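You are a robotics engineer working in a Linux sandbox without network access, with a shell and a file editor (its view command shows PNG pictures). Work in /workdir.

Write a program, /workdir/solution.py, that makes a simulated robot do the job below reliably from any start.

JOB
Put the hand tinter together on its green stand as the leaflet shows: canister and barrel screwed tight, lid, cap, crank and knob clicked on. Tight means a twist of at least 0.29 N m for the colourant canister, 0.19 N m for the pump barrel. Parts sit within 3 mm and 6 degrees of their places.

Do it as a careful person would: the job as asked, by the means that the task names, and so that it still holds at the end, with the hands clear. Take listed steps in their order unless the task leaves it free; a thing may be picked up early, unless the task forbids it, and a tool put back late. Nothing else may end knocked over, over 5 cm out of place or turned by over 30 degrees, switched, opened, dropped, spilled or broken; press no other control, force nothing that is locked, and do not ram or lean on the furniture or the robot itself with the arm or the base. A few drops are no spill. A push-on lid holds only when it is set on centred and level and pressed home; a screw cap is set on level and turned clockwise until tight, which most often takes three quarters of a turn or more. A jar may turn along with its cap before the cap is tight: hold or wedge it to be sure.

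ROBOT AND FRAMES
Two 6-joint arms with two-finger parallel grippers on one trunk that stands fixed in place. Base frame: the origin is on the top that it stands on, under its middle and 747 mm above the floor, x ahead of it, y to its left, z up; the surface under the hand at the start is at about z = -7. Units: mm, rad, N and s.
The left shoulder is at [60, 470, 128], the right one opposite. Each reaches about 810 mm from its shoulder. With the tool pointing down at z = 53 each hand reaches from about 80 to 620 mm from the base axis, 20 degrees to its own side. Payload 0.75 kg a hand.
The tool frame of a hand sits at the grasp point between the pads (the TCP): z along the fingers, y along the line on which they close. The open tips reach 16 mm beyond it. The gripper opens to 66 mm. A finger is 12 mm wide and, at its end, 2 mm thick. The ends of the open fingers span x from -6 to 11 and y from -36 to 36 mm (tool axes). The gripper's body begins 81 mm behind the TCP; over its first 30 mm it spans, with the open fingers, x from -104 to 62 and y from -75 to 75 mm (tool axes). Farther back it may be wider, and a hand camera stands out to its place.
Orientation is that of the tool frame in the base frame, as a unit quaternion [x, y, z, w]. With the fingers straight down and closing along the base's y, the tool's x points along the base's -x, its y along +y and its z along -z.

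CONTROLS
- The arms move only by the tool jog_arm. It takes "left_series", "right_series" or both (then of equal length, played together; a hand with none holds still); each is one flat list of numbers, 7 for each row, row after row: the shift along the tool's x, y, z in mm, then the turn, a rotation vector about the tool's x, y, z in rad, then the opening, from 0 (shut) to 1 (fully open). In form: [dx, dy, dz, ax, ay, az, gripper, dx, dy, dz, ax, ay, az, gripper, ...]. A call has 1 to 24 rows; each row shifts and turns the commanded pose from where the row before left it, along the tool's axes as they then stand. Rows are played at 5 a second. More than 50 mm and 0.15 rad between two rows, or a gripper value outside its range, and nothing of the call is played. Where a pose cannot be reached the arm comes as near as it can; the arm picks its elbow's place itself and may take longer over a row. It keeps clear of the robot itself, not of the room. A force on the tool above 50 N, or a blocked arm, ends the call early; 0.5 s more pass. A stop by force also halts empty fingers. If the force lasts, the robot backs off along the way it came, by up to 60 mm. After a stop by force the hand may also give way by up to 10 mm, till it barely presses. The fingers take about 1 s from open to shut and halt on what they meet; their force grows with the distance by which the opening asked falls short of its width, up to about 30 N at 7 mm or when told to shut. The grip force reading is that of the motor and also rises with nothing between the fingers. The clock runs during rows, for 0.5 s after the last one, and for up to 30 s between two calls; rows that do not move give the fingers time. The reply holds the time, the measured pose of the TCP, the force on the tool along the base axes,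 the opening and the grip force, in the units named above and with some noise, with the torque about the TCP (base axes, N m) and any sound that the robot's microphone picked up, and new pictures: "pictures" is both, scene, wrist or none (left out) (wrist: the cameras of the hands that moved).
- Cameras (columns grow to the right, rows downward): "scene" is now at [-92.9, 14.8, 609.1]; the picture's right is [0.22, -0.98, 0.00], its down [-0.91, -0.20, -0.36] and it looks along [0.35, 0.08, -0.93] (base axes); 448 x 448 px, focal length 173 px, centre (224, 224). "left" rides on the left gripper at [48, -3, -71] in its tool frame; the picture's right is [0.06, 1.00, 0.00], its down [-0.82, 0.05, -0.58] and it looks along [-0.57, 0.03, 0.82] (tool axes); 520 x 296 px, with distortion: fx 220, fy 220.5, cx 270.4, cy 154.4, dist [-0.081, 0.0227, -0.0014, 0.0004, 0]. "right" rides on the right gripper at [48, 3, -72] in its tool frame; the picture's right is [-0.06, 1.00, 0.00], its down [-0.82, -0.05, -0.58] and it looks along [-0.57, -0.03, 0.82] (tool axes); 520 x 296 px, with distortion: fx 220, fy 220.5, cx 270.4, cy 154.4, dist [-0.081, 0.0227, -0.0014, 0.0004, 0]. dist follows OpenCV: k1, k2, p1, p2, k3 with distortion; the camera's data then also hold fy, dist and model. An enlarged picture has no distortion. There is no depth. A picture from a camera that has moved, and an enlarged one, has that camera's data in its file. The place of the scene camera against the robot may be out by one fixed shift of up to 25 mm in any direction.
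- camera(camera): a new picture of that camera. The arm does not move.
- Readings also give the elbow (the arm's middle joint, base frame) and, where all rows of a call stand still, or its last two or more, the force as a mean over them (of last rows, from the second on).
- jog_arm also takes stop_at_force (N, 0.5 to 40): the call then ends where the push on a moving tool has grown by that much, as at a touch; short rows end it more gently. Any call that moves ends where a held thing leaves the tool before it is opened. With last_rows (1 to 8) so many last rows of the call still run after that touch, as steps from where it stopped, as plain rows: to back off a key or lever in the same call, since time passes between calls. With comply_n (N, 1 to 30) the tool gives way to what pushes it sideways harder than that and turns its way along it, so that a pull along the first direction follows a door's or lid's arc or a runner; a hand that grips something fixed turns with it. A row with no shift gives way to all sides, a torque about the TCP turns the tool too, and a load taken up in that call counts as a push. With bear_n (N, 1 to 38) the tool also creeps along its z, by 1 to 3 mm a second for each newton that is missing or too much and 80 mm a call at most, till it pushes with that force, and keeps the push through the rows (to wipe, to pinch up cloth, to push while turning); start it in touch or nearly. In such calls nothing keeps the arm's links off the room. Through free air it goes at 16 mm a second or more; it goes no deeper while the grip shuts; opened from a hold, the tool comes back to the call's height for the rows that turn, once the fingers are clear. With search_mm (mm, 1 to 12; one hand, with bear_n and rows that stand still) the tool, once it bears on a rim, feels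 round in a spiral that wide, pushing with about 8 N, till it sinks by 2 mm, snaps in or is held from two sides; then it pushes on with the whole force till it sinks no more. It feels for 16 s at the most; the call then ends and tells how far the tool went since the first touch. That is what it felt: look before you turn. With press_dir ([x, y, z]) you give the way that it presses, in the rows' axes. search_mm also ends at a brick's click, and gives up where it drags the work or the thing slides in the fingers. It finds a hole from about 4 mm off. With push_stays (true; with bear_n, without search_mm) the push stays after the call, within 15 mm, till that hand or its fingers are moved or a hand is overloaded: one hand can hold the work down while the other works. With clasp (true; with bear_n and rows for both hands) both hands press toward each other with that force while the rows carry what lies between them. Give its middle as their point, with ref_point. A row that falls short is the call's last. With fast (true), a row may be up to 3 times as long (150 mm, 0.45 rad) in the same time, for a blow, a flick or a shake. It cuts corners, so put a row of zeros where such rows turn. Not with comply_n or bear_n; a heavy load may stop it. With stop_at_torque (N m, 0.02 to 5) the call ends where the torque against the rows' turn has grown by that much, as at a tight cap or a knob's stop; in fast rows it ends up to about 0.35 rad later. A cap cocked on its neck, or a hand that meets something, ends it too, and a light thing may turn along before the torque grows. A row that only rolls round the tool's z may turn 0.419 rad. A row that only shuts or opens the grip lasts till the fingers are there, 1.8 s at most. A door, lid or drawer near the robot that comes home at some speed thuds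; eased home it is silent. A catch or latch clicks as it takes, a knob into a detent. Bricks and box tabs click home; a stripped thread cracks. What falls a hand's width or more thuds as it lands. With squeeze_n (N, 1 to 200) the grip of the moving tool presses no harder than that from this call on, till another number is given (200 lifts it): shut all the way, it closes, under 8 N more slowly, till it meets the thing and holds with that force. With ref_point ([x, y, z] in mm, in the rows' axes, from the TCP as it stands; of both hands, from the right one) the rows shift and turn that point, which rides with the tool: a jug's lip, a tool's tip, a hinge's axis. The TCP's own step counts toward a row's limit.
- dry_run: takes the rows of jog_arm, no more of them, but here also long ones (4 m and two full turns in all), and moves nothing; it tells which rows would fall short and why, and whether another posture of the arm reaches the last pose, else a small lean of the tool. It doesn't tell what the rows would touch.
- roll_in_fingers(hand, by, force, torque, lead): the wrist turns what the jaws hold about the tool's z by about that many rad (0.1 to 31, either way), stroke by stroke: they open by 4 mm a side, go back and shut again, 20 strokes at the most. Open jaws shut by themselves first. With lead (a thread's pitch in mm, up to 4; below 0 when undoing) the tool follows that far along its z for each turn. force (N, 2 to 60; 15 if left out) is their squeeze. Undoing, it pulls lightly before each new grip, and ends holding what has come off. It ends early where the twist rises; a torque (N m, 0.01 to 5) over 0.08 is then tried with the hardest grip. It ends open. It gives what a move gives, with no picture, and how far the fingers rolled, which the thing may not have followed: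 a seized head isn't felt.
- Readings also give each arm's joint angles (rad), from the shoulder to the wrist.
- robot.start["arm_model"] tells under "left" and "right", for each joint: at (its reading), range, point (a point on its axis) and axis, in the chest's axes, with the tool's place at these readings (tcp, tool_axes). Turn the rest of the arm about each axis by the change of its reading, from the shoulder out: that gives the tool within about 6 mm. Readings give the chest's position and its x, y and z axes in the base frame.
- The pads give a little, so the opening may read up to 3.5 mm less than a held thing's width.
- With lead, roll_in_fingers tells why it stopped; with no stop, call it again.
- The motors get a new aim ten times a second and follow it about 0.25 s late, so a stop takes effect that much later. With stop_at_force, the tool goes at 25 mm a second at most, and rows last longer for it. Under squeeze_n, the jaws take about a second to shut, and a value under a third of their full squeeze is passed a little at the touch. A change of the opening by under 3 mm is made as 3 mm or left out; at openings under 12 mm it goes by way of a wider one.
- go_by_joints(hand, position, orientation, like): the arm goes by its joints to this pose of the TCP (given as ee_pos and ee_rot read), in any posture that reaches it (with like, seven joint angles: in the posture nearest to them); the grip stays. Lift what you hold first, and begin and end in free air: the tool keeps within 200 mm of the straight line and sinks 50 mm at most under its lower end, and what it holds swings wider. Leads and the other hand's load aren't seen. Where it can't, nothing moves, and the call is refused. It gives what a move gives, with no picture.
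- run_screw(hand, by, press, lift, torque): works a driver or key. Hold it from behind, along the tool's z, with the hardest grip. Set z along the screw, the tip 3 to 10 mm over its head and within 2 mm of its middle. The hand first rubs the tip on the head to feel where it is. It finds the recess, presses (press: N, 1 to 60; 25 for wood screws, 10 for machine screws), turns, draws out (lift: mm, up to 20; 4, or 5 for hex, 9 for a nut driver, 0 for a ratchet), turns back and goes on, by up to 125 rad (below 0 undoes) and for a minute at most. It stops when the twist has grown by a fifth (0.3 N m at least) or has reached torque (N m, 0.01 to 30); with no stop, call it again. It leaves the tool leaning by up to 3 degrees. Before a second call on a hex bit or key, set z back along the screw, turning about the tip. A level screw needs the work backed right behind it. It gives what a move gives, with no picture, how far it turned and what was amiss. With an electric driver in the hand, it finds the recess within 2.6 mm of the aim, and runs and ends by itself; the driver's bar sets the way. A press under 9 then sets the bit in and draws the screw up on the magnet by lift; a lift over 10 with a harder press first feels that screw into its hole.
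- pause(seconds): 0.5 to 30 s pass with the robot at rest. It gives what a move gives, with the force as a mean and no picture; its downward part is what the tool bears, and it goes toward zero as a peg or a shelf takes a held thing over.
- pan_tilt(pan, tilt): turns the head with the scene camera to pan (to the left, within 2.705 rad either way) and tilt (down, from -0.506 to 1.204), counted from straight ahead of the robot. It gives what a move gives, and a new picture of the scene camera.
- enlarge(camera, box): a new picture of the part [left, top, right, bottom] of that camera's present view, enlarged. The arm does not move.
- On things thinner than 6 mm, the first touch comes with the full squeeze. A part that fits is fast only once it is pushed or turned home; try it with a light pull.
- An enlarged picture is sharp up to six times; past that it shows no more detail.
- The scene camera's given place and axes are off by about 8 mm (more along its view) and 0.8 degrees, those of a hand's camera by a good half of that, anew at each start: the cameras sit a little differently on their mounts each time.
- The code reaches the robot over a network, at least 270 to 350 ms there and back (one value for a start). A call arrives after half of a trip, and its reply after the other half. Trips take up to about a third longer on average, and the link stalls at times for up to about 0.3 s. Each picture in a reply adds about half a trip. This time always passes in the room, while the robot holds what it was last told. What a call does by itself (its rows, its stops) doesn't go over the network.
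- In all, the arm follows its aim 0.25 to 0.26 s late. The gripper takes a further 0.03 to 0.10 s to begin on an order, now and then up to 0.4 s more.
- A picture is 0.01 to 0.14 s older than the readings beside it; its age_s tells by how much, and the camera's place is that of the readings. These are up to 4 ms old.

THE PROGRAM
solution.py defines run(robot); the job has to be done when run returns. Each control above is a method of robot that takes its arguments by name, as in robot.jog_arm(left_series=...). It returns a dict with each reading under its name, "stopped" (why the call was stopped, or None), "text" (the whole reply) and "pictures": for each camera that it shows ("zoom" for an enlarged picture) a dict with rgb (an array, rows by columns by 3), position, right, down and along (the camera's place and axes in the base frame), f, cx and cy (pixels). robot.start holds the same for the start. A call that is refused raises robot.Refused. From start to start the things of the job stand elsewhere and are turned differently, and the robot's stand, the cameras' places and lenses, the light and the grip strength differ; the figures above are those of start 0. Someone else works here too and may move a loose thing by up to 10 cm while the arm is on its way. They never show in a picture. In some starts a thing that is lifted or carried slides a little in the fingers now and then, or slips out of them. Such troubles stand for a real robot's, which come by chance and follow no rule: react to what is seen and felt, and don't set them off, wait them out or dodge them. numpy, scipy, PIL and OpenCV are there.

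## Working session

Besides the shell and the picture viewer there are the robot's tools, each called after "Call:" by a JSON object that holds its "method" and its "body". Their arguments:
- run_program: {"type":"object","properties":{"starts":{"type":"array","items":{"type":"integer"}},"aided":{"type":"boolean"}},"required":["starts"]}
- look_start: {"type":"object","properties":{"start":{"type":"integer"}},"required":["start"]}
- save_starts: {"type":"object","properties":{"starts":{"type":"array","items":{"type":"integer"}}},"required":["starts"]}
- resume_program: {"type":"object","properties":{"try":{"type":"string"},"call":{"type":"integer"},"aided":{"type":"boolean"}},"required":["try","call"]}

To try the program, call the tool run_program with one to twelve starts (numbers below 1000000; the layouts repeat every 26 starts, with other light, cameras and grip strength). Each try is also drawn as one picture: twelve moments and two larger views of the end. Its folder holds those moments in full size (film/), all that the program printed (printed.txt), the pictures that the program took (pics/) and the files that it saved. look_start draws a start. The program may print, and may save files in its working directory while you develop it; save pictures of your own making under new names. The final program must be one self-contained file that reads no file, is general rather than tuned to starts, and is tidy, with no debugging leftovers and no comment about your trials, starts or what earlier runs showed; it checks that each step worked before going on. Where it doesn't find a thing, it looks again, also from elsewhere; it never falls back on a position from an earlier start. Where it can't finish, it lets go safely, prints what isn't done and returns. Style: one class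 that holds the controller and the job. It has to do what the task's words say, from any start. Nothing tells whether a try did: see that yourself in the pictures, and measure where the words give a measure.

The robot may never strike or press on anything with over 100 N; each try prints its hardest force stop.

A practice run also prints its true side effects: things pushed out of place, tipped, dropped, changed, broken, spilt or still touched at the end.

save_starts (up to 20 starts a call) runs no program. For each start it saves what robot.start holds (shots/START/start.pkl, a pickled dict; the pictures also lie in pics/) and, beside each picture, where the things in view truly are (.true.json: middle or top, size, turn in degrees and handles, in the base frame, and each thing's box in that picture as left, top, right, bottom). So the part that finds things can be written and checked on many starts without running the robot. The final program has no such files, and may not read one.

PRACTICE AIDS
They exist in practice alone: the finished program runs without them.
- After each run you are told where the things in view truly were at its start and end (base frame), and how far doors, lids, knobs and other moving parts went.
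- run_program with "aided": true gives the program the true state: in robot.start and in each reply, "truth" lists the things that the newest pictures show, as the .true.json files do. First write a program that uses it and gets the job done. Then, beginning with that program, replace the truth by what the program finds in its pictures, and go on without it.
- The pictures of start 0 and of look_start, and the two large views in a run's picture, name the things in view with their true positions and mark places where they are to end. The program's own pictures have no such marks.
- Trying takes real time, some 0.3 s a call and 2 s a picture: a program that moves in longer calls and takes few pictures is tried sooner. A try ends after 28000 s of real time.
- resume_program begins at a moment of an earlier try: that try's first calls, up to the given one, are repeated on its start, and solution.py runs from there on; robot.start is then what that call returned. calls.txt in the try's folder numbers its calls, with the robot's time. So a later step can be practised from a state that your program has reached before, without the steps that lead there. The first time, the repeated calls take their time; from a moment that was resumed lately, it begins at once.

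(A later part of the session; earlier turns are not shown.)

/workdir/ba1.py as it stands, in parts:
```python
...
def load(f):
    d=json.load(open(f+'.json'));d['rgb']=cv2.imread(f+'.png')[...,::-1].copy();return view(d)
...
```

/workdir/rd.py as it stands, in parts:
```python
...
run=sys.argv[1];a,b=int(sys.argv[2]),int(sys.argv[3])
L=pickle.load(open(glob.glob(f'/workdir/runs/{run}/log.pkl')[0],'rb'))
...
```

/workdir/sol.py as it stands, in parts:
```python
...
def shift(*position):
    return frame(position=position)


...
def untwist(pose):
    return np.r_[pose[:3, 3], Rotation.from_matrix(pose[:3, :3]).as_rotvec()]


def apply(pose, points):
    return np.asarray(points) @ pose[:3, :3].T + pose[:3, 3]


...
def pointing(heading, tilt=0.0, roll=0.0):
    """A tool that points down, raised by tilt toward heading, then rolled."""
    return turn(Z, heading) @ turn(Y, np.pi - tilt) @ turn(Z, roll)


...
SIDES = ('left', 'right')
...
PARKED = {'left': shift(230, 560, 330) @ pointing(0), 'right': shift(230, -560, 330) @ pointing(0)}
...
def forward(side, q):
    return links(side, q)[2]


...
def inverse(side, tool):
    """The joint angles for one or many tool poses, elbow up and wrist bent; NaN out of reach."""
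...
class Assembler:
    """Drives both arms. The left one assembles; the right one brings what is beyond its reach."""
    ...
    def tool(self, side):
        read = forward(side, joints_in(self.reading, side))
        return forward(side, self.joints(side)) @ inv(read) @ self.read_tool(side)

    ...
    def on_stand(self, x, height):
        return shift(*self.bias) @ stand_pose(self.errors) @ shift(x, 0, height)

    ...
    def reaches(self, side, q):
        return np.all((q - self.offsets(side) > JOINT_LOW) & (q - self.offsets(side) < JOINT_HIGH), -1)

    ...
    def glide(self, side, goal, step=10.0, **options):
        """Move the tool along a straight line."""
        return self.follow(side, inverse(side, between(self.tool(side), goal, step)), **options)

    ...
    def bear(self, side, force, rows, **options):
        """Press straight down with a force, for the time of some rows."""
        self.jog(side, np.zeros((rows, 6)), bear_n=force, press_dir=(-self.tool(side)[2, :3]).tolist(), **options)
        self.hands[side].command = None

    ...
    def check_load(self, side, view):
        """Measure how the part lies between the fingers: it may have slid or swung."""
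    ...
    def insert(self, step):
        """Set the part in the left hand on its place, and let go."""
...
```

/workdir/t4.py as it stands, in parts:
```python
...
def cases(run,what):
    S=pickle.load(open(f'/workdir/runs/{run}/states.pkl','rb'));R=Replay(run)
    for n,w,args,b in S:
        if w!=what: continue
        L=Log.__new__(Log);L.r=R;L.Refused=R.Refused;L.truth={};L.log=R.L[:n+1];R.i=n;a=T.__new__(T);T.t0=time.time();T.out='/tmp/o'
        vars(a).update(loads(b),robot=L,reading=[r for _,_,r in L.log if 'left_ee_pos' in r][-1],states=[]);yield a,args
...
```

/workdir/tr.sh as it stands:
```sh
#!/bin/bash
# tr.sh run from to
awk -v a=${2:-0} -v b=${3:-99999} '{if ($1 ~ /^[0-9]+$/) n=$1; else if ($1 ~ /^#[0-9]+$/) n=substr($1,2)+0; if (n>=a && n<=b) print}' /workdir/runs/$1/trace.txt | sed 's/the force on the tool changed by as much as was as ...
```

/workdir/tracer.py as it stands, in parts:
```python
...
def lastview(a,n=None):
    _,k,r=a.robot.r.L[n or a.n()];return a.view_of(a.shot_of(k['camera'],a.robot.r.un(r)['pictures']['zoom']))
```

```bash
cd /workdir && ./tr.sh 041_start9 | awk '/STEP plunger/{f=1} f' | cut -c1-170
```

```text
 576 t1025 STEP plunger 1219s
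 579 t1031 look plunger r1.21 moved [1.5 0.1 0.1] tilt 0 sunk 4.0
 581 t1034 look plunger r1.12 moved [-0.7 0.1 -0. ] tilt 0 sunk 3.9
 588 t1046 take left score 7.1 slant 15 site 82 w 10.6 [347.2 -63.4 85.8]
 591 t1051 load r1.00 sh0.82 [-0.8 0.4 -0.4] [ 0.1 -0.1 0.2]
 591 t1051 base s0.72 sh0.48 [ 0.3 -1.1 0.1]
 597 t1060 settle 3 [ 0.3 -0. -7.1] [-0.1 -0.5 -4.6]
 602 t1067 lower 5 [ 45. -0.5 161.9] ok F [-0.4, 1.0, 5.0]
 606 t1072 load r1.12 sh0.81 [ 0.6 -0.5 -0.3] [-0.6 -5.3 -0.8]
 608 t1081 drive 150.4 9:243/11 13:242/14 17:239/16 19:233/22 19:233/22
 616 t1093 base s0.57 sh0.37 [0.6 1.1 0.2]
 616 t1093 inspect False r0.64 s0.40 sh0.82 [ 1.1 -0.7 53.4] [-0.3 -0.4 0.2] T [4. 4.] yaw0 tilt3 foot152
 622 t1105 settle 1 [-0.6 0.6 -4.7] [ 0.2 -1.1 -4.3]
 633 t1127 base s0.80 sh0.53 [ 0. -0.9 0.1]
 633 t1127 inspect False r0.85 s0.60 sh1.00 [ 0.9 0.7 64.7] [ 8.2 -0.6 -0.3] T [3. 4.] yaw4 tilt4 foot152
 637 t1134 base s0.73 sh0.50 [-0. -0.1 0.6]
 637 t1134 inspect False r0.69 s0.39 sh1.00 [ 0.4 0. 51.9] [ 0. -0.2 -0.3] T [4. 4.] yaw4 tilt4 foot152
plunger: it is not home
 638 t1138 STEP plunger 1351s
 641 t1141 base s0.71 sh0.39 [ 0. -0.2 0.4]
 641 t1141 inspect False r0.71 s0.37 sh1.00 [ 0.8 -0.4 52.7] [-0.3 -0.7 0.1] T [4. 4.] yaw4 tilt4 foot152
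 644 t1150 look plunger r0.73 moved [ 0.7 -0.1 -0.1] tilt 1 sunk 150.8
 646 t1152 look plunger r0.70 moved [-0.8 -0.3 0. ] tilt 0 sunk 151.0
 654 t1167 take left score 9.1 slant 0 site 82 w 11.0 [253.3 109.2 234.2]
 656 t1168 load r0.88 sh0.98 [2.3 0.1 3. ] [ 1.5 -0.7 0.1]
 656 t1168 base s0.87 sh0.59 [ 0.1 -0.9 0.1]
 663 t1178 settle 4 [-0.9 0.5 -4.9] [ 0.6 -0.4 -5. ]
 669 t1186 lower 6 [ 45.5 0.1 158. ] ok F [2.2, -0.8, 8.8]
 673 t1192 load r0.97 sh0.95 [ 1.1 0.1 -0.5] [-1.3 -1. -0.2]
 678 t1210 drive 96.5 9:242/11 13:241/14 17:238/16 19:219/15 19:202/16 19:185/16 19:181/20 19:181/22
 683 t1216 base s0.82 sh0.71 [ 0.1 -0.5 0.1]
 683 t1216 inspect False r0.90 s0.63 sh1.00 [ 0.8 -0.8 13.4] [-1.5 -0.4 0.2] T [1. 4.] yaw22 tilt2 foot100
 688 t1225 base s0.80 sh0.63 [-0. -0.3 0.1]
 688 t1225 inspect True r0.68 s0.40 sh0.89 [ 0.9 0.7 -0.3] [ 0.5 -0.2 0.3] T [1. 4.] yaw22 tilt2 foot100
 688 t1225 STEP cap 1457s
 691 t1233 look cap r1.00 moved [2.7 1.6 0.4] tilt 0 sunk 0.5
 693 t1236 look cap r0.87 moved [ 1.1 -1.6 -0.8] tilt 0 sunk -0.3
 701 t1251 take left score 2.9 slant 40 site 12 w 32.7 [ 254.9 -190.8 12.4]
 704 t1257 load r0.88 sh0.92 [-0.1 0.8 -0.9] [-0.3 0.5 0.9]
 704 t1257 base s0.74 sh0.02 [-0.4 0.2 -0.3]
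 709 t1265 settle 2 [ 0.4 0.1 -3.4] [ 0. -1.2 -5.5]
 735 t1298 lower 26 [ 47. 0.3 165.7] ok F [-4.3, 1.3, 10.8]
 739 t1303 base s0.71 sh0.13 [-0.2 -0.2 0.5]
 739 t1303 inspect False r0.82 s0.62 sh0.89 [2.6 0.6 5. ] [ 0.7 -0.8 0. ] T [2. 5.] yaw-99 tilt3 foot166
 742 t1308 base s0.71 sh0.35 [-0.2 -0.8 0.8]
 742 t1308 inspect True r0.72 s0.61 sh0.89 [1.7 1.2 2.5] [ 0.1 0.6 -0.6] T [2. 5.] yaw-99 tilt3 foot166
 748 t1321 settle 0 [ 0.3 -0.2 -5.1] [ 0.3 -0.2 -5.1]
cap: it does not click
 756 t1336 STEP cap 1591s
 757 t1336 base s0.87 sh0.42 [ 0.1 -1.1 0.1]
 757 t1336 inspect True r0.78 s0.61 sh1.00 [ 0.3 0.2 -0. ] [-0.2 -0.1 -0.2] T [2. 5.] yaw-99 tilt3 foot166
 764 t1348 settle 2 [-0.5 -0.2 -5.8] [-0.1 -0.6 -5.9]
cap: it does not click
 772 t1363 STEP cap 1628s
 773 t1363 base s0.88 sh0.53 [ 0.2 -1.4 0.4]
 773 t1363 inspect False r1.06 s0.85 sh1.00 [-0.3 -2.1 7.8] [-15.2 17.8 -0.3] T [2. 6.] yaw-98 tilt3 foot166
 776 t1370 base s0.71 sh0.34 [-0.3 -0.9 0.8]
 776 t1370 inspect False r0.29 s0.29 sh0.89 [-0. -0. -0.8] [-0.2 -0. 0.6] T [3. 7.] yaw-98 tilt3 foot166
 776 t1370 search cap
 784 t1380 survey scene {'cap': 0.73, 'collar': 0.99, 'knob': 1.07}
 788 t1393 survey left {'cap': None}
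 788 t1393 look cap LOST
 788 t1393 search cap
 796 t1401 survey scene {'cap': None, 'collar': 1.0, 'knob': 1.06}
 811 t1401 survey scene {'cap': None, 'collar': 0.97, 'knob': 1.07}
 814 t1421 survey left {'cap': None}
 818 t1429 survey left {'cap': None}
 823 t1439 survey left {'cap': None}
 827 t1449 survey left {'cap': None}
 831 t1462 survey left {'cap': None}
 835 t1470 survey left {'cap': None}
 839 t1478 survey left {'cap': None}
 844 t1491 survey left {'cap': None}
 845 t1492 slow route 1.9
 852 t1517 survey right {'cap': None}
 858 t1539 survey left {'cap': None}
 861 t1545 survey left {'cap': None}
 865 t1556 survey left {'cap': None}
 870 t1571 survey left {'cap': None}
 875 t1581 survey left {'cap': None}
cap: it is not to be seen
Giving up: the cap could not be fitted. Not done: cap, collar, knob.
 877 t1588 END ['cap', 'collar', 'knob'] 1823s cpu 111
```

```bash
cd /workdir && ./tr.sh 041_start10 | awk '/STEP plunger/{f=1} f' | cut -c1-170
```

```text
 640 t1216 STEP plunger 1402s
 640 t1216 plan NONE
 646 t1230 survey left {'plunger': None}
 646 t1230 look plunger LOST
 646 t1230 search plunger
 653 t1243 survey scene {'plunger': 0.7, 'cap': 1.12, 'collar': 1.0, 'knob': 1.05}
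 657 t1262 look plunger r1.18 moved [-2. 1.2 0.1] tilt 0 sunk 4.0
 659 t1265 look plunger r1.04 moved [0.1 0. 0. ] tilt 0 sunk 4.0
 666 t1279 take left score 5.4 slant 30 site 82 w 10.8 [368.8 -71.2 87.1]
 669 t1284 load r0.99 sh0.71 [ 0.6 -0.6 0.6] [-0.2 -0.4 -0.4]
 669 t1284 base s0.83 sh0.34 [-0.4 0.6 -0.2]
 672 t1291 settle 0 [-0.3 -0.2 -4.3] [-0.3 -0.2 -4.3]
 675 t1295 lower 3 [ 45.3 0.2 163.3] HIGH F [-3.2, 4.5, 6.3]
 680 t1302 load r0.99 sh0.70 [ 0.9 0.5 -2.5] [ 0.5 -3. 1.2]
 680 t1302 drive 161.4 9:248/12 13:247/15 17:246/18 22:244/22
 689 t1321 base s0.79 sh0.39 [-0.7 0.3 -0.1]
 689 t1321 inspect False r0.73 s0.39 sh1.00 [ 0.4 0.9 60.6] [ 0.5 -0.2 0.2] T [-2. -6.] yaw28 tilt2 foot159
 696 t1334 settle 2 [-0.6 0.3 -4.9] [ 1. -1.3 -4.8]
 703 t1347 base s0.67 sh0.57 [-0.2 1. -0.5]
 703 t1347 inspect False r0.74 s0.48 sh1.00 [ 1.7 -0.5 9.2] [-0.4 -1.3 -0.4] T [5. 1.] yaw28 tilt14 foot156
 707 t1354 base s0.79 sh0.34 [-0.6 -0.1 -0.3]
 707 t1354 inspect False r0.34 s0.21 sh0.89 [ 0.1 -0.4 0.2] [-0.3 -0.1 0. ] T [4. 1.] yaw28 tilt14 foot156
plunger: it is not home
 708 t1358 STEP plunger 1551s
 711 t1361 base s0.78 sh0.34 [-0.2 0.2 -0.5]
 711 t1361 inspect False r0.40 s0.18 sh0.89 [-0.1 -0.2 0.2] [-0. 0. -0.1] T [4. 1.] yaw28 tilt14 foot156
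 711 t1361 search plunger
 719 t1370 survey scene {'plunger': None, 'cap': 1.12, 'collar': 1.0, 'knob': 1.05}
 734 t1370 survey scene {'plunger': None, 'cap': 1.11, 'collar': 1.0, 'knob': 1.04}
 737 t1403 survey left {'plunger': 0.63}
 737 t1403 plan NONE
 740 t1421 look plunger r0.62 moved [-3.5 -0.2 0.2] tilt 94 sunk 0.0
 740 t1421 plan NONE
 744 t1432 look plunger r0.58 moved [ 1.4 -0.8 0.1] tilt 94 sunk 0.1
 744 t1432 plan NONE
plunger: no hand can get at it
 745 t1436 STEP plunger 1646s
 745 t1436 search plunger
 753 t1446 survey scene {'plunger': None, 'cap': 1.12, 'collar': 1.0, 'knob': 1.05}
 768 t1446 survey scene {'plunger': None, 'cap': 1.11, 'collar': 1.0, 'knob': 1.04}
 772 t1480 survey left {'plunger': None}
 776 t1505 survey left {'plunger': 0.66}
 776 t1505 plan NONE
 782 t1531 survey right {'plunger': None}
 782 t1531 look plunger LOST
 782 t1531 search plunger
 790 t1544 survey scene {'plunger': None, 'cap': 1.12, 'collar': 1.0, 'knob': 1.05}
 805 t1544 survey scene {'plunger': None, 'cap': 1.11, 'collar': 1.0, 'knob': 1.03}
 809 t1580 survey left {'plunger': None}
 812 t1595 survey left {'plunger': None}
 819 t1620 survey right {'plunger': 1.02}
 819 t1620 plan NONE
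 825 t1651 look plunger r0.56 moved [-10.1 162.6 0.5] tilt 94 sunk 0.0
 825 t1651 plan NONE
plunger: no hand can get at it
Giving up: the plunger could not be fitted. Not done: plunger, cap, collar, knob.
 827 t1660 END ['plunger', 'cap', 'collar', 'knob'] 1896s cpu 240
```

```bash
cd /workdir && for s in 2 3 4 7 8 11; do echo == $s; ./tr.sh 041_start$s | awk '/STEP plunger/{f=1} /STEP collar/{f=0} f' | grep -v -E "base|look|settle" | cut -c1-150; done; cat t4.py rd.py
```

```text
== 2
 589 t1055 STEP plunger 1233s
 603 t1080 take left score 6.3 slant 15 site 82 w 10.9 [321.6 -79.3 91.5]
 606 t1086 load r0.98 sh0.91 [-0.2 0.1 -0.4] [-0.1 0.2 0.2]
 613 t1096 lower 4 [ 40.9 -2.9 165.5] HIGH F [-0.8, 4.2, 0.5]
 615 t1098 load r0.91 sh0.92 [ 0.2 -0.1 -0.2] [-0.9 0.6 0.9]
 615 t1098 drive 165.3 9:260/9
 630 t1116 lower 4 [ 46.9 -0.4 165. ] HIGH F [-0.8, 4.5, -0.1]
 632 t1118 load r0.94 sh0.91 [ 0.2 -0.1 -0.3] [-0.5 -0.7 0.5]
 636 t1133 drive 98.9 9:248/6 11:220/8 11:203/6 11:193/12 11:193/12
 641 t1138 inspect False r0.59 s0.40 sh1.00 [-0.5 0.4 0.5] [0. 0.7 0.1] T [ 2. -1.] yaw92 tilt3 foot100
 645 t1146 inspect True r0.65 s0.42 sh0.90 [0.1 0.3 0.3] [ 0.8 0.5 -0.3] T [ 2. -1.] yaw92 tilt3 foot100
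 645 t1146 STEP cap 1345s
 658 t1171 take left score 8.9 slant 0 site 12 w 32.6 [263.8 289.5 17.6]
 662 t1179 load r0.95 sh0.97 [ 0.3 -0.1 -1.5] [-0.3 -0.3 -0. ]
 683 t1206 lower 17 [ 45.5 -0.1 161.9] ok F [-0.5, -0.8, 6.3]
 687 t1211 inspect True r1.16 s0.93 sh1.00 [0.2 0.2 2.5] [-0. 0.2 -0.1] T [-0. -1.] yaw-90 tilt0 foot163
 #695 heard: snap F [-1.2, 4.0, 17.1] Tz -0.04 w 22.4 {'bear_n': 15}
 698 t1227 inspect True r1.18 s0.95 sh0.94 [0.5 0.1 2. ] [ 0. 0.2 -0.5] T [-0. -1.] yaw-89 tilt0 foot161
== 3
 579 t1096 STEP plunger 1260s
 592 t1123 take left score 5.3 slant 30 site 82 w 10.6 [ 320.6 -113.4 92.4]
 595 t1128 load r0.96 sh0.87 [-0.4 0.5 0.4] [ 0.2 -0.1 -0.3]
 604 t1141 lower 4 [ 45.5 0.9 163.5] HIGH F [-2.3, 6.3, 0.9]
 608 t1147 load r0.93 sh0.88 [-2.5 -0.1 -3.1] [-0.9 1.2 2. ]
 612 t1161 drive 103.1 9:248/12 13:248/11 17:240/15 19:216/13 19:193/14 19:188/22 19:188/20
 617 t1167 inspect True r0.99 s0.74 sh1.00 [0.2 0.1 1.3] [-0.3 0.3 0.2] T [-4. -0.] yaw43 tilt1 foot100
 617 t1167 STEP cap 1349s
 635 t1205 take left score 9.0 slant 0 site 12 w 32.6 [386.7 27.4 17.8]
 638 t1210 load r1.03 sh0.95 [ 0.1 0.6 -0.4] [-0.3 -0. -0.2]
 657 t1235 lower 13 [ 45.3 0.2 161.3] ok F [0.6, -0.9, 12.5]
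 661 t1240 inspect True r1.18 s0.95 sh0.94 [0.5 0.6 1.5] [0. 0.2 0.5] T [-4. -2.] yaw-67 tilt0 foot162
 #670 heard: snap F [-2.0, 5.3, 28.2] Tz -0.05 w 22.6 {'bear_n': 25}
 673 t1258 inspect True r1.16 s0.94 sh0.92 [0.4 0.3 1.2] [0.1 0.1 1.3] T [-4. -2.] yaw-67 tilt0 foot161
== 4
 604 t1055 STEP plunger 1198s
 617 t1078 take left score 6.1 slant 15 site 82 w 10.6 [309.8 -52.2 92.4]
 620 t1083 load r0.92 sh0.90 [-0.3 -0.4 0.4] [-0.4 -0.1 -0.5]
 638 t1105 lower 6 [ 46.1 0.4 161.9] ok F [0.2, -2.9, 10.2]
 643 t1112 load r1.01 sh0.90 [-0.2 0.8 -0.3] [ 1.1 -0.7 1.2]
 659 t1166 drive 106.8 9:251/11 13:250/14 17:249/18 22:247/23 24:243/25 24:240/25 24:235/25 24:232/25 24:228/26 24:225/25 24:221/25 24:218/25 24:214/2
 670 t1184 inspect False r0.96 s0.72 sh1.00 [ 0.3 -0.3 8.6] [-0.2 -0.5 0.2] T [-3. -1.] yaw59 tilt1 foot106
 687 t1212 inspect True r1.01 s0.74 sh0.89 [-0.3 0.2 -0.4] [0.1 1.9 0.9] T [-1. -0.] yaw59 tilt2 foot97
 687 t1212 STEP cap 1394s
 700 t1237 take left score 8.8 slant 0 site 12 w 32.7 [398.1 39.8 20.2]
 703 t1243 load r0.95 sh0.95 [-0.7 -0.3 -0. ] [-0.2 -0.6 -0.1]
 726 t1272 lower 17 [ 45.8 0.1 161. ] ok F [0.2, -0.3, 11.6]
 730 t1276 inspect True r1.15 s0.93 sh0.92 [0.7 0.1 1. ] [ 0. -0. -0.1] T [-2. -1.] yaw122 tilt0 foot160
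 #746 heard: snap F [-2.8, 5.8, 26.4] Tz 0.08 w 22.4 {'bear_n': 25}
 749 t1302 inspect True r1.12 s0.90 sh0.91 [0.5 0.2 0.9] [-0.2 -0.1 1. ] T [-2. -1.] yaw122 tilt0 foot158
== 7
 514 t938 STEP plunger 1032s
 524 t959 take left score 8.9 slant 0 site 82 w 10.8 [367.4 14.2 89.4]
 527 t964 load r0.98 sh0.88 [-1. 0.6 1.9] [ 0.2 0.6 -0. ]
 540 t983 lower 5 [ 45.8 0.4 157.5] ok F [-0.4, 0.6, 7.2]
 543 t987 load r0.95 sh0.87 [-1.3 -0. 1.8] [-0.2 0.5 0. ]
 546 t999 drive 95.2 9:243/9 13:234/9 15:207/8 15:187/17 15:187/16
 551 t1004 inspect True r1.02 s0.70 sh0.97 [-0.2 0.2 -0.3] [-0.3 0.8 0.3] T [2. 3.] yaw-16 tilt1 foot100
 551 t1004 STEP cap 1113s
 564 t1032 take left score 9.0 slant 0 site 12 w 31.8 [166.1 -78.3 16.3]
 567 t1038 load r1.01 sh0.88 [-0.8 0.7 -0.2] [-0.1 -0.8 -0.1]
 591 t1071 lower 20 [ 45.9 -0.5 160.7] ok F [0.2, 0.2, 12.9]
 595 t1076 inspect True r1.20 s0.96 sh0.95 [0.8 0.3 1.6] [0. 0.2 0.2] T [1. 3.] yaw-46 tilt0 foot162
 #604 heard: snap F [-4.0, 4.9, 26.0] Tz -0.04 w 23.1 {'bear_n': 25}
 607 t1095 inspect True r1.19 s0.95 sh0.94 [0.5 0.2 1.6] [-0. 0.2 -0.7] T [1. 3.] yaw-46 tilt0 foot161
== 8
 694 t1360 STEP plunger 1519s
 707 t1386 take left score 5.3 slant 30 site 82 w 10.5 [ 332.6 -108.1 106.5]
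 710 t1391 load r0.86 sh0.89 [-0.9 0.3 -2.3] [ 0.2 -1.5 -0.3]
 725 t1412 lower 7 [ 44.1 1.1 154.5] ok F [1.2, 0.7, 19.3]
 730 t1419 load r0.89 sh0.85 [ 0.9 -0.4 3.1] [0. 5.9 0.1]
 735 t1437 drive 101.7 9:234/13 13:234/14 17:234/19 22:231/21 24:213/21 24:196/23 24:188/25 24:186/25 24:185/26
 740 t1443 inspect True r1.11 s0.84 sh0.88 [ 0.1 -0.2 -0.4] [ 0.2 -1.2 0.3] T [-2. -2.] yaw45 tilt1 foot98
 740 t1443 STEP cap 1632s
 753 t1468 take left score 9.3 slant 0 site 12 w 47.8 [424.7 149. 16.8]
cap: the fingers met something
 754 t1470 STEP cap 1658s
 766 t1489 take left score 9.2 slant 0 site 12 w 32.7 [422.4 150.1 17.1]
 769 t1494 load r1.15 sh0.87 [ 0.4 -0.1 -1.7] [-0.3 0.4 -0. ]
 792 t1523 lower 15 [ 45.9 -0.9 160.7] ok F [-0.2, -2.7, 11.9]
 796 t1528 inspect True r1.18 s0.95 sh0.91 [ 0.7 -1.1 0.4] [ 0.3 0.1 -0.9] T [-0. -3.] yaw79 tilt0 foot160
 #805 heard: snap F [-2.2, 3.8, 27.8] Tz -0.06 w 23.2 {'bear_n': 25}
 808 t1547 inspect True r1.15 s0.92 sh0.91 [ 1.1 -1.2 0.2] [0.4 0.2 1.3] T [-0. -2.] yaw78 tilt0 foot159
== 11
 567 t1026 STEP plunger 1201s
 579 t1050 take left score 5.2 slant 30 site 82 w 10.8 [353.6 -88.1 97.2]
 582 t1055 load r0.96 sh0.93 [-1. 0.3 -2.1] [ 0. 0.9 -0. ]
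 594 t1071 lower 5 [ 46. 0.8 161.4] ok F [-1.6, 2.0, 7.0]
 597 t1075 load r0.95 sh0.86 [ 1.7 -0.2 3.1] [-0.5 1. 1.3]
 600 t1086 drive 103.3 9:251/9 13:243/10 15:216/9 15:199/14 15:199/16
 605 t1092 inspect False r0.91 s0.70 sh0.91 [ 0.3 -1. 7.8] [-1. 0.9 0.3] T [2. 4.] yaw34 tilt2 foot104
 608 t1097 inspect False r0.85 s0.66 sh1.00 [0.5 0.4 6.1] [ 0.2 -0.1 -0.4] T [1. 4.] yaw34 tilt2 foot104
 625 t1126 inspect True r0.75 s0.48 sh0.88 [-1.2 0.2 -0.1] [0.3 1.3 0.4] T [1. 4.] yaw34 tilt2 foot103
 625 t1126 STEP cap 1317s
 638 t1150 take left score 8.8 slant 0 site 12 w 32.7 [201.5 292.5 23.5]
 642 t1158 load r1.07 sh0.99 [0. 0. 0.4] [ 0.1 -1.1 -0.1]
 #665 heard: snap F [-0.3, -0.5, 12.2] Tz 0.07 w 32.7 
 665 t1188 lower 19 [ 45.6 0.1 159.2] ok F [-0.3, -0.5, 12.2]
 669 t1193 inspect True r1.09 s0.88 sh0.92 [ 0.4 -0.2 1.4] [0.2 0. 0.8] T [1. 2.] yaw84 tilt0 foot159
from tracer import *
import tracer
def cases(run,what):
    S=pickle.load(open(f'/workdir/runs/{run}/states.pkl','rb'));R=Replay(run)
    for n,w,args,b in S:
        if w!=what: continue
        L=Log.__new__(Log);L.r=R;L.Refused=R.Refused;L.truth={};L.log=R.L[:n+1];R.i=n;a=T.__new__(T);T.t0=time.time();T.out='/tmp/o'
        vars(a).update(loads(b),robot=L,reading=[r for _,_,r in L.log if 'left_ee_pos' in r][-1],states=[]);yield a,args
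if __name__=='__main__':
  F=[];rf=sol.refine
  def spy(*a): F.append(rf(*a));return F[-1]
  sol.refine=spy
  for s in (1,3,4,8):
    for a,(side,) in cases(f'037_start{s}','check_load'):
        l=a.hands[side].load
        if l.name not in sys.argv[1:]: continue
        old=l.pose;F.clear();KINDS[l.name].usual=5
        try: Assembler.check_load(a,side,lastview(a))
        except Mishap: pass
        o=[];G=[]
        for f in sorted(F,key=lambda f:-f.all_round):
            d=(f.pose-old)[:3,3]
            if all(norm(d-g)>2 for g in G): G.append(d);o.append('%.2f/%.2f %s%.0f'%(f.all_round,f.support,d[[0,2]].round(),untwist(f.pose@inv(old))[4]/DEG))
        f=F[0];print(s,a.n(),l.name,'%.2f/%.2f'%(f.all_round,f.support),(f.pose-old)[[0,2],3].round(),'|',' ; '.join(o[:3]))
import sys,pickle,glob,numpy as np
run=sys.argv[1];a,b=int(sys.argv[2]),int(sys.argv[3])
L=pickle.load(open(glob.glob(f'/workdir/runs/{run}/log.pkl')[0],'rb'))
for i in range(a,min(b+1,len(L))):
    n,k,r=L[i]
    if 'left_ee_pos' not in r: print(i,n,r.get('refused',''));continue
    h='right' if 'right_series' in k else 'left';s=np.array(k.get(h+'_series',[])).reshape(-1,7)
    print(i,n,h[0],len(s),{x:y for x,y in k.items() if 'series' not in x and x!='press_dir'},'t',r['time'],r[h+'_ee_pos'],'F',r[h+'_wrist_force'],'Tz',r[h+'_wrist_torque'][2],'w',r[h+'_width'],'g',r[h+'_gripper_force'],(r['stopped'] or '').split('): ')[-1][:28])
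```

```bash
cd /workdir && cat > t12.py <<'E'
from t4 import *
def show(run):
    cs=[(a,arg) for a,arg in cases(run,'check_load') if a.hands[arg[0]].load.name=='plunger']
    for k,(a,_) in enumerate(cs):
        n0=a.n();L=a.robot.r.L
        try: Assembler.check_load(a,'left',lastview(a))
        except Mishap: pass
        end=cs[k+1][0].n() if k+1<len(cs) else n0+30
        for n in range(n0,min(end,len(L))):
            nm,kk,r=L[n]
            if 'left_ee_pos' not in r: continue
            a.reading=r
            if r['left_width']>14: break
            S=a.on_stand(45,0);P=a.tool('left')@a.hands['left'].load.pose
            foot=P[:3,3]-S[:3,3];g=apply(P,[0,0,82])-S[:3,3]
            if foot[2]>166: continue
            print(run[-2:],n,kk.get('bear_n',''),'foot',foot,'grip',g[:2],'F',r['left_wrist_force'],'T',r['left_wrist_torque'][:2])
        print()
for r in sys.argv[1:]: show(r)
E
python3 t12.py 041_start4 041_start9 041_start10 041_start2 041_start8; python3 rd.py 041_start4 672 684
```

```text
t4 634  foot [  1.4   1.  164.6] grip [ 1.4 -0.3] F [-0.4, 2.8, -2.0] T [-0.04, 0.01]
t4 635  foot [  1.5   0.6 164.1] grip [ 1.5 -0.5] F [-1.4, 1.3, 1.0] T [0.12, 0.08]
t4 636  foot [  0.7   0.7 162.9] grip [ 0.9 -0.8] F [-0.7, 1.1, 2.2] T [0.04, 0.04]
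t4 637  foot [  0.7   0.7 162.8] grip [0.5 1.2] F [1.6, -6.3, 4.9] T [0.02, 0.02]
t4 638  foot [  1.   -0.1 162.4] grip [0.6 0.8] F [0.2, -2.9, 10.2] T [0.17, 0.06]
t4 639 9 foot [  1.4  -0.2 161.9] grip [1.  0.6] F [0.5, -3.3, 10.7] T [0.12, 0.03]
t4 640 13 foot [  1.5  -0.2 161.2] grip [0.9 1.1] F [0.3, -2.8, 13.6] T [0.25, 0.13]
t4 641 17 foot [  1.5  -0.7 160. ] grip [0.7 1.4] F [0.4, -1.1, 17.7] T [0.31, 0.1]
t4 642 22 foot [  1.8  -1.2 158.2] grip [0.7 1.6] F [-0.8, -1.0, 23.1] T [0.32, 0.11]

t4 644 24 foot [ -0.3  -2.2 153.4] grip [0.6 0. ] F [-0.8, -1.3, 25.3] T [0.33, 0.09]
t4 645 24 foot [ -0.   -2.2 150.8] grip [0.8 0.1] F [-1.0, -0.6, 25.1] T [0.35, 0.1]
t4 646 24 foot [  0.2  -2.2 145.4] grip [1.  0.1] F [-1.5, -0.8, 24.9] T [0.33, 0.09]
t4 647 24 foot [ -0.   -2.6 142.1] grip [ 0.8 -0.3] F [-2.9, -1.3, 25.1] T [0.24, 0.08]
t4 648 24 foot [  0.1  -2.4 138.9] grip [ 0.9 -0.2] F [-1.4, -1.5, 26.4] T [0.32, 0.07]
t4 649 24 foot [  0.   -2.3 135.4] grip [ 0.9 -0.1] F [-1.1, -0.8, 25.1] T [0.35, 0.1]
t4 650 24 foot [ -0.1  -2.3 131.8] grip [ 0.8 -0.2] F [-1.3, -0.2, 25.0] T [0.31, 0.09]
t4 651 24 foot [  0.1  -2.3 128.6] grip [ 1.  -0.2] F [-2.3, -0.8, 24.7] T [0.4, 0.07]
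t4 652 24 foot [ -0.1  -2.  124.7] grip [0.8 0.1] F [-1.7, -1.8, 24.5] T [0.3, 0.08]
t4 653 24 foot [ -0.2  -2.2 121.7] grip [ 0.7 -0.1] F [-0.8, -1.2, 24.7] T [0.29, 0.06]
t4 654 24 foot [  0.2  -2.2 118.4] grip [1.  0.1] F [-1.8, -0.3, 24.4] T [0.31, 0.05]
t4 655 24 foot [  0.   -2.4 115.2] grip [ 0.8 -0.2] F [0.0, 0.2, 25.1] T [0.33, 0.07]
t4 656 24 foot [  0.   -2.  112.9] grip [0.8 0.2] F [-2.5, -0.4, 25.0] T [0.3, 0.06]
t4 657 24 foot [  0.1  -2.2 110.6] grip [0.8 0.2] F [-1.8, 0.0, 24.6] T [0.35, 0.04]
t4 658 24 foot [  0.1  -2.3 108. ] grip [0.8 0.1] F [-1.9, 0.2, 25.5] T [0.35, 0.07]
t4 659 24 foot [  0.3  -2.3 106.8] grip [1.  0.1] F [-2.6, 1.0, 25.2] T [0.36, 0.04]
t4 660  foot [  0.1  -2.2 106.7] grip [0.9 0.2] F [-1.3, 1.4, -1.0] T [-0.08, 0.09]
t4 661  foot [  0.   -1.9 106.7] grip [0.9 0.3] F [0.5, 2.8, -4.5] T [-0.08, 0.01]

t9 599  foot [ -1.1   1.4 163.4] grip [ 0.1 -0.1] F [-1.6, 1.9, -1.8] T [-0.04, -0.09]
t9 600  foot [ -1.    1.2 161.7] grip [ 0.6 -0.8] F [-1.7, 2.0, -0.7] T [-0.14, -0.1]
t9 601  foot [ -0.4   0.  161.5] grip [-0.4  0.1] F [2.3, -2.5, 4.8] T [0.18, 0.06]
t9 602  foot [ -0.1  -0.7 161.2] grip [-0.  -0.3] F [-0.4, 1.0, 5.0] T [0.23, 0.03]
t9 603 9 foot [  0.1  -2.8 159.2] grip [ 0.1 -1.8] F [1.4, -0.2, 10.6] T [0.28, 0.13]
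t9 604 13 foot [  0.5  -4.4 157.4] grip [ 0.1 -2.5] F [0.3, 0.9, 13.6] T [0.25, 0.13]
t9 605 17 foot [  0.7  -7.7 154.4] grip [ 0.1 -4.8] F [-0.6, 0.2, 16.4] T [0.22, 0.21]

t9 607 19 foot [  0.1  -0.7 150.4] grip [ 0.3 -4.8] F [-1.3, 3.5, 21.9] T [0.16, 0.27]
t9 608 19 foot [  0.   -0.9 150.4] grip [ 0.2 -4.9] F [-1.2, 2.2, 21.7] T [0.13, 0.23]
t9 609  foot [ -0.2  -0.9 150.5] grip [-0.1 -4.8] F [0.5, 0.1, 0.6] T [0.09, -0.03]
t9 610  foot [ -0.2  -0.9 150.5] grip [-0.1 -4.8] F [-1.1, 1.5, -0.5] T [-0.04, 0.07]

t9 665  foot [ -1.1   0.8 162.9] grip [ 0.2 -0.9] F [-0.8, 3.1, -1.7] T [-0.01, -0.06]
t9 666  foot [ -0.8   0.1 160.8] grip [ 0.5 -1.6] F [-0.1, 0.4, 1.1] T [0.04, -0.03]
t9 667  foot [ -0.4  -0.7 159.5] grip [-0.5 -0.4] F [2.3, -5.1, 3.2] T [0.09, 0.05]
t9 668  foot [ -0.3  -0.8 158.7] grip [-0.4 -0.4] F [1.6, -0.8, 8.1] T [0.14, 0.05]
t9 669  foot [  0.2  -1.3 157.7] grip [-0.  -0.6] F [2.2, -0.8, 8.8] T [0.13, 0.06]
t9 670 9 foot [  0.1  -1.7 156.7] grip [-0.2 -0.8] F [2.1, -1.7, 11.2] T [0.08, 0.12]
t9 671 13 foot [  0.8  -2.1 155.6] grip [ 0.2 -0.9] F [1.5, -1.6, 13.9] T [0.14, 0.14]
t9 672 17 foot [  1.2  -2.4 152. ] grip [ 0.3 -0.8] F [0.9, 0.0, 15.8] T [0.2, 0.2]

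t9 674 19 foot [ -0.4  -0.5 134.4] grip [-0.4 -1.2] F [-0.2, 0.8, 15.1] T [0.18, 0.19]
t9 675 19 foot [ -0.3  -1.2 117.4] grip [-0.1 -1.7] F [-0.5, 0.9, 16.1] T [0.27, 0.21]
t9 676 19 foot [  0.   -1.5 100.1] grip [ 0.2 -2.1] F [-1.6, 1.0, 16.5] T [0.29, 0.27]
t9 677 19 foot [-0.1 -1.7 96.5] grip [ 0.1 -2. ] F [-1.7, 3.2, 20.1] T [0.16, 0.29]
t9 678 19 foot [-0.1 -1.8 96.5] grip [ 0.1 -2.1] F [-1.0, 3.5, 21.5] T [0.23, 0.32]
t9 679  foot [-0.1 -1.7 96.6] grip [-0.1 -2.1] F [0.4, -0.7, 1.3] T [-0.07, -0.05]
t9 680  foot [-0.1 -1.7 96.6] grip [-0.1 -2.1] F [0.7, 0.8, 1.1] T [-0.03, -0.04]

10 673  foot [ -0.6   0.5 164.7] grip [-0.2 -0.4] F [-0.6, 0.8, -0.8] T [-0.01, -0.04]
10 674  foot [ -0.5   0.  164. ] grip [-0.3 -1.1] F [-1.8, 1.8, 4.1] T [0.0, 0.16]
10 675  foot [  0.1   0.4 163.8] grip [-0.1 -1.2] F [-3.2, 4.5, 6.3] T [-0.02, 0.1]
10 676 9 foot [  1.3  -0.4 163. ] grip [ 0.8 -1.9] F [-1.1, -0.5, 11.6] T [0.27, 0.13]
10 677 13 foot [  2.4  -1.  162. ] grip [ 1.6 -2.2] F [-1.6, -1.8, 14.7] T [0.25, 0.17]
10 678 17 foot [  3.3  -1.1 160.8] grip [ 2.  -1.9] F [-1.7, -0.8, 18.1] T [0.27, 0.2]
10 679 22 foot [  5.9  -1.5 159.3] grip [ 3.6 -1.6] F [-2.2, -0.5, 22.3] T [0.37, 0.18]

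10 681  foot [  1.1  -2.  161. ] grip [ 3.4 -2.7] F [-0.5, 0.6, 0.8] T [0.0, 0.02]
10 682  foot [  1.1  -2.  161. ] grip [ 3.4 -2.7] F [-0.2, 0.0, -0.4] T [-0.01, -0.02]

t2 611  foot [ -2.6   3.7 165.5] grip [-1.5  1.8] F [-0.7, 4.8, -2.7] T [-0.09, -0.03]
t2 612  foot [ -2.7   3.7 165.5] grip [-1.6  1.8] F [0.0, 2.4, 0.6] T [0.05, -0.07]
t2 613  foot [ -2.7   3.9 165.5] grip [-1.6  1.8] F [-0.8, 4.2, 0.5] T [-0.13, 0.02]
t2 614 9 foot [ -1.2   2.4 165.1] grip [-0.5  1. ] F [0.1, 1.8, 9.3] T [0.07, 0.11]

t2 616  foot [ -5.4   4.4 165.4] grip [-2.7  1.9] F [-1.1, 3.0, -3.5] T [-0.04, -0.08]
t2 629  foot [ -0.5  -1.7 165.2] grip [ 1.1 -3.4] F [-1.0, 6.0, -1.5] T [0.04, -0.02]
t2 630  foot [ -0.3  -1.9 165. ] grip [ 1.3 -3.4] F [-0.8, 4.5, -0.1] T [0.13, 0.09]
t2 631 9 foot [ -0.1  -1.6 153.9] grip [ 1.5 -4. ] F [-1.5, 1.1, 5.5] T [0.37, 0.06]

t2 633 11 foot [ -0.6  -0.9 125.7] grip [ 1.1 -4.9] F [-2.2, 2.1, 7.5] T [0.43, 0.22]
t2 634 11 foot [ -0.   -0.8 109.1] grip [ 1.5 -4.8] F [-2.2, 3.1, 5.8] T [0.49, 0.19]
t2 635 11 foot [ 0.2 -0.9 98.9] grip [ 1.7 -4.8] F [-3.4, 6.7, 12.1] T [0.47, 0.31]
t2 636 11 foot [ 0.3 -1.1 98.9] grip [ 1.7 -4.9] F [-3.9, 4.7, 12.5] T [0.56, 0.31]
t2 637  foot [ 0.1  0.2 99. ] grip [ 1.6 -4. ] F [0.2, 1.5, -1.9] T [0.19, 0.01]
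t2 638  foot [ 0.1  0.3 99. ] grip [ 1.6 -3.9] F [-1.5, 2.5, -2.2] T [0.19, 0.0]

t8 720  foot [ -0.4  -1.1 164.3] grip [ 0.2 -2.8] F [-1.1, 0.4, 20.0] T [0.12, -0.01]
t8 721  foot [ -0.4  -1.6 161.5] grip [ 0.3 -3.8] F [-0.4, 3.7, 18.0] T [0.03, -0.05]
t8 722  foot [ -2.4  -0.9 160. ] grip [-1.9  0.3] F [2.4, -3.7, 12.9] T [0.14, -0.1]
t8 723  foot [  2.7   0.1 157.5] grip [ 1.8 -0.1] F [0.2, 0.9, 18.6] T [-0.12, -0.03]
t8 724  foot [  1.4  -0.7 157. ] grip [1.3 0.4] F [1.0, -1.9, 17.5] T [0.17, -0.12]
t8 725  foot [  1.1   0.6 153.2] grip [1.1 0.7] F [1.2, 0.7, 19.3] T [0.0, -0.02]
t8 726 9 foot [ -0.1   2.7 152.6] grip [0.4 0.9] F [0.6, 0.3, 12.7] T [-0.26, -0.09]
t8 727 13 foot [ -0.1   2.5 152.6] grip [0.4 0.9] F [0.4, -1.5, 13.9] T [0.06, -0.09]
t8 728 17 foot [  0.1   1.3 152.4] grip [0.4 0.3] F [1.0, -2.7, 18.7] T [0.04, 0.03]
t8 729 22 foot [  0.2  -0.2 149.2] grip [ 0.  -0.6] F [0.7, -2.7, 20.9] T [0.04, 0.0]

t8 731 24 foot [ -6.9  -1.3 129.5] grip [ 1.2 -0.1] F [1.0, -3.2, 20.9] T [0.03, 0.02]
t8 732 24 foot [ -7.7  -1.  112.5] grip [0.5 0.4] F [0.3, -2.3, 23.0] T [0.01, 0.02]
t8 733 24 foot [ -7.5  -1.8 104.4] grip [ 0.2 -0. ] F [0.9, -2.9, 25.0] T [0.07, 0.05]
t8 734 24 foot [ -7.3  -2.  102.8] grip [0.2 0. ] F [1.3, -2.6, 24.9] T [0.04, 0.05]
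t8 735 24 foot [ -7.   -2.1 101.7] grip [ 0.5 -0.1] F [0.6, -1.9, 26.0] T [0.08, 0.02]
t8 736  foot [ -7.3  -1.9 101.7] grip [ 0.3 -0. ] F [0.0, -1.8, 14.8] T [-0.04, -0.1]
t8 737  foot [ -7.3  -1.9 101.7] grip [ 0.3 -0. ] F [0.6, -1.9, 14.1] T [-0.01, -0.08]

672 jog_arm l 12 {} t 1190.2 [179.0, 99.0, 263.7] F [-0.7, 4.2, -4.1] Tz 0.14 w 0.0 g 25.3 
673 jog_arm l 6 {'stop_at_force': 22.0} t 1192.2 [178.6, 98.8, 242.0] F [0.3, -5.8, 1.8] Tz -0.02 w 0.0 g 25.3 
674 jog_arm l 3 {'stop_at_force': 22.0} t 1193.8 [178.7, 99.9, 234.3] F [0.3, -0.3, 1.3] Tz -0.01 w 0.0 g 25.2 
675 jog_arm l 2 {'stop_at_force': 22.0} t 1195.0 [178.4, 99.1, 229.6] F [0.6, -0.2, 2.0] Tz -0.05 w 0.0 g 25.2 
676 jog_arm l 1 {} t 1196.0 [177.5, 101.6, 229.3] F [0.0, -0.6, -0.7] Tz -0.03 w 0.0 g 25.5 
677 jog_arm l 1 {} t 1197.1 [176.8, 101.2, 229.4] F [-0.8, 1.2, -1.4] Tz 0.02 w 0.0 g 25.1 
678 jog_arm l 1 {} t 1198.1 [178.6, 99.9, 229.4] F [-0.2, -0.1, -0.9] Tz 0.0 w 0.0 g 25.2 
679 jog_arm l 1 {} t 1199.1 [177.4, 100.5, 229.5] F [0.1, 1.6, -1.6] Tz -0.04 w 0.0 g 25.7 
680 jog_arm l 2 {} t 1200.3 [177.2, 99.2, 225.1] F [-0.9, 2.1, -1.8] Tz 0.01 w 0.0 g 25.5 
681 jog_arm l 7 {'bear_n': 10} t 1202.6 [178.2, 95.7, 223.3] F [1.1, -3.3, 12.9] Tz 0.04 w 0.0 g 25.5 
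682 jog_arm l 7 {'bear_n': 16} t 1204.8 [178.3, 95.7, 223.2] F [-0.3, -1.2, 18.6] Tz 0.02 w 0.0 g 25.3 
683 jog_arm l 7 {'bear_n': 23} t 1207.0 [178.7, 93.3, 222.2] F [0.3, -4.2, 24.9] Tz 0.02 w 0.0 g 25.6 
684 jog_arm l 7 {'bear_n': 30} t 1209.2 [178.6, 93.3, 215.0] F [-0.5, -1.6, 33.5] Tz 0.04 w 0.0 g 25.0 
```

```bash
cd /workdir
cat wrapper.py; cat > solution.py <<'E'
import sys,pickle
sys.path.insert(0,'/workdir')
from sol import *
def run(robot):
    a=Assembler(robot)
    for side in SIDES: a.glide(side,PARKED[side],30)
    rng=np.random.default_rng(int(robot.start['left_ee_pos'][0]*10));out=[]
    side='left';q0=a.hands[side].command
    while len(out)<350:
        r,th=rng.uniform(110,330),rng.uniform(-1.9,0.7)
        T=shift(60+r*np.cos(th),470+r*np.sin(th),rng.uniform(10,160))@pointing(rng.uniform(0,6.28),rng.uniform(0,1.1),rng.uniform(0,6.28))
        q=inverse(side,T)
        if not a.reaches(side,q): continue
        qs=q0+(q-q0)*(1-(1-np.linspace(0,1,25))**1.6)[:,None];P=forward(side,qs);w=rng.choice([1,.4])
        rows=np.c_[[untwist(inv(x)@y) for x,y in zip(P,P[1:])],np.full(24,w)]
        try: t=robot.dry_run(left_series=rows.ravel().tolist())['text']
        except robot.Refused as e: t='REF '+str(e)
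        out.append((qs,w,t))
    pickle.dump(out,open('probe.pkl','wb'))
    print(sum('body' in o[2] for o in out));print([o[2] for o in out if 'body' in o[2]][0][:600]);print([o[2] for o in out if 'body' not in o[2]][0][:300])
E
```

```text
import sys; sys.path.insert(0,'/workdir')
import tracer
def run(robot): tracer.go(robot)
```

Call:
{"method": "run_program", "body": {"starts": [0,5], "aided": true}}

```text
start 0: the program ran to its end; ended at 109 s after 352 calls; force stops 0; side effects: none; picture: runs/042_start0/film.png
truly, at the start (base frame, mm): canister seal middle [108.0, 219.0, -3.0], turned 175.0 degrees; stirring paddle middle [330.0, 59.0, 53.0], turned -94.0 degrees; pump valve middle [259.0, 96.0, 5.0], turned 145.0 degrees; pump plunger middle [326.0, -6.0, 50.0], turned -94.0 degrees; dose collar middle [431.0, 124.0, 0.0], turned -102.0 degrees; colourant canister middle [74.0, 133.0, 21.0], turned 30.0 degrees; canister lid middle [403.0, 389.0, 1.0], turned -79.0 degrees; stirring crank middle [167.0, 374.0, 1.0], turned -126.0 degrees; pump barrel middle [218.0, -85.0, 10.0], turned -91.0 degrees; barrel cap middle [145.0, 1.0, 1.0], turned 88.0 degrees; plunger knob middle [315.0, 148.0, 6.0], turned 84.0 degrees; leaflet middle [544.0, -561.0, 125.0], turned -94.0 degrees; teal t-shirt middle [323.0, -337.0, 24.0], its own corners (two of the hem, then the upper outer ends) [[244.0, -337.0, -6.0], [316.0, -333.0, -6.0], [366.0, -439.0, -6.0], [273.0, -257.0, -6.0]], the middle of its top edge [405.0, -365.0, -3.0], 20% lying open; leaflet middle [600.0, 272.0, 125.0], turned -95.0 degrees
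truly, at the end (base frame, mm): canister seal middle [108.0, 219.0, -3.0], turned 175.0 degrees; stirring paddle middle [330.0, 59.0, 53.0], turned -94.0 degrees; pump valve middle [259.0, 96.0, 5.0], turned 145.0 degrees; pump plunger middle [326.0, -6.0, 50.0], turned -94.0 degrees; dose collar middle [431.0, 124.0, 0.0], turned -102.0 degrees; colourant canister middle [74.0, 133.0, 21.0], turned 30.0 degrees; canister lid middle [403.0, 389.0, 1.0], turned -79.0 degrees; stirring crank middle [167.0, 374.0, 1.0], turned -126.0 degrees; pump barrel middle [218.0, -85.0, 10.0], turned -91.0 degrees; barrel cap middle [145.0, 1.0, 1.0], turned 88.0 degrees; plunger knob middle [315.0, 148.0, 6.0], turned 84.0 degrees; teal t-shirt middle [323.0, -337.0, 24.0], its own corners (two of the hem, then the upper outer ends) [[244.0, -337.0, -6.0], [316.0, -333.0, -6.0], [366.0, -439.0, -6.0], [273.0, -257.0, -6.0]], the middle of its top edge [405.0, -365.0, -3.0], 20% lying open; leaflet middle [544.0, -561.0, 125.0], turned -94.0 degrees
53
left hand would fall short: row 20, 21, 22, 23, 24 (row 20: the arm would meet the robot's body; short by 8.0 mm and 0.087 rad; no clear posture reaches the last pose from here; it does with the tool turned by [0.244, -0.07, -0.07] rad about the base axes)
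every row is in reach

start 5: the program ran to its end; ended at 122 s after 352 calls; force stops 0; side effects: none; picture: runs/042_start5/film.png
truly, at the start (base frame, mm): canister seal middle [146.0, 361.0, 1.0], turned -84.0 degrees; stirring paddle middle [312.0, 16.0, 57.0], turned -76.0 degrees; pump plunger middle [328.0, -47.0, 54.0], turned -76.0 degrees; dose collar middle [424.0, -175.0, 4.0], turned 47.0 degrees; colourant canister middle [275.0, 461.0, 25.0], turned 55.0 degrees; canister lid middle [315.0, 144.0, 5.0], turned -112.0 degrees; stirring crank middle [290.0, 334.0, 6.0], turned -104.0 degrees; pump barrel middle [441.0, 24.0, 14.0], turned -118.0 degrees; barrel cap middle [19.0, 163.0, 5.0], turned -18.0 degrees; plunger knob middle [223.0, -12.0, 10.0], turned 92.0 degrees; leaflet middle [523.0, 342.0, 129.0], turned -80.0 degrees; teal t-shirt middle [427.0, -362.0, 29.0], its own corners (two of the hem, then the upper outer ends) [[352.0, -387.0, -2.0], [419.0, -360.0, -2.0], [499.0, -446.0, -2.0], [355.0, -302.0, -2.0]], the middle of its top edge [514.0, -364.0, 2.0], 20% lying open
truly, at the end (base frame, mm): canister seal middle [146.0, 361.0, 1.0], turned -84.0 degrees; stirring paddle middle [312.0, 16.0, 57.0], turned -76.0 degrees; pump plunger middle [328.0, -47.0, 54.0], turned -76.0 degrees; dose collar middle [424.0, -175.0, 4.0], turned 47.0 degrees; colourant canister middle [275.0, 461.0, 25.0], turned 55.0 degrees; canister lid middle [315.0, 144.0, 5.0], turned -112.0 degrees; stirring crank middle [290.0, 334.0, 6.0], turned -104.0 degrees; pump barrel middle [441.0, 24.0, 14.0], turned -118.0 degrees; barrel cap middle [19.0, 163.0, 5.0], turned -18.0 degrees; plunger knob middle [223.0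, -12.0, 10.0], turned 92.0 degrees; teal t-shirt middle [427.0, -362.0, 29.0], its own corners (two of the hem, then the upper outer ends) [[352.0, -387.0, -2.0], [419.0, -360.0, -2.0], [499.0, -446.0, -2.0], [355.0, -302.0, -2.0]], the middle of its top edge [514.0, -364.0, 2.0], 20% lying open; leaflet middle [523.0, 342.0, 129.0], turned -80.0 degrees
52
left hand would fall short: row 24 (row 24: the arm would meet the robot's body; short by 5.0 mm and 0.035 rad; no clear posture reaches the last pose from here; it does with the tool turned by [0.262, 0.0, 0.0] rad about the base axes)
every row is in reach
```

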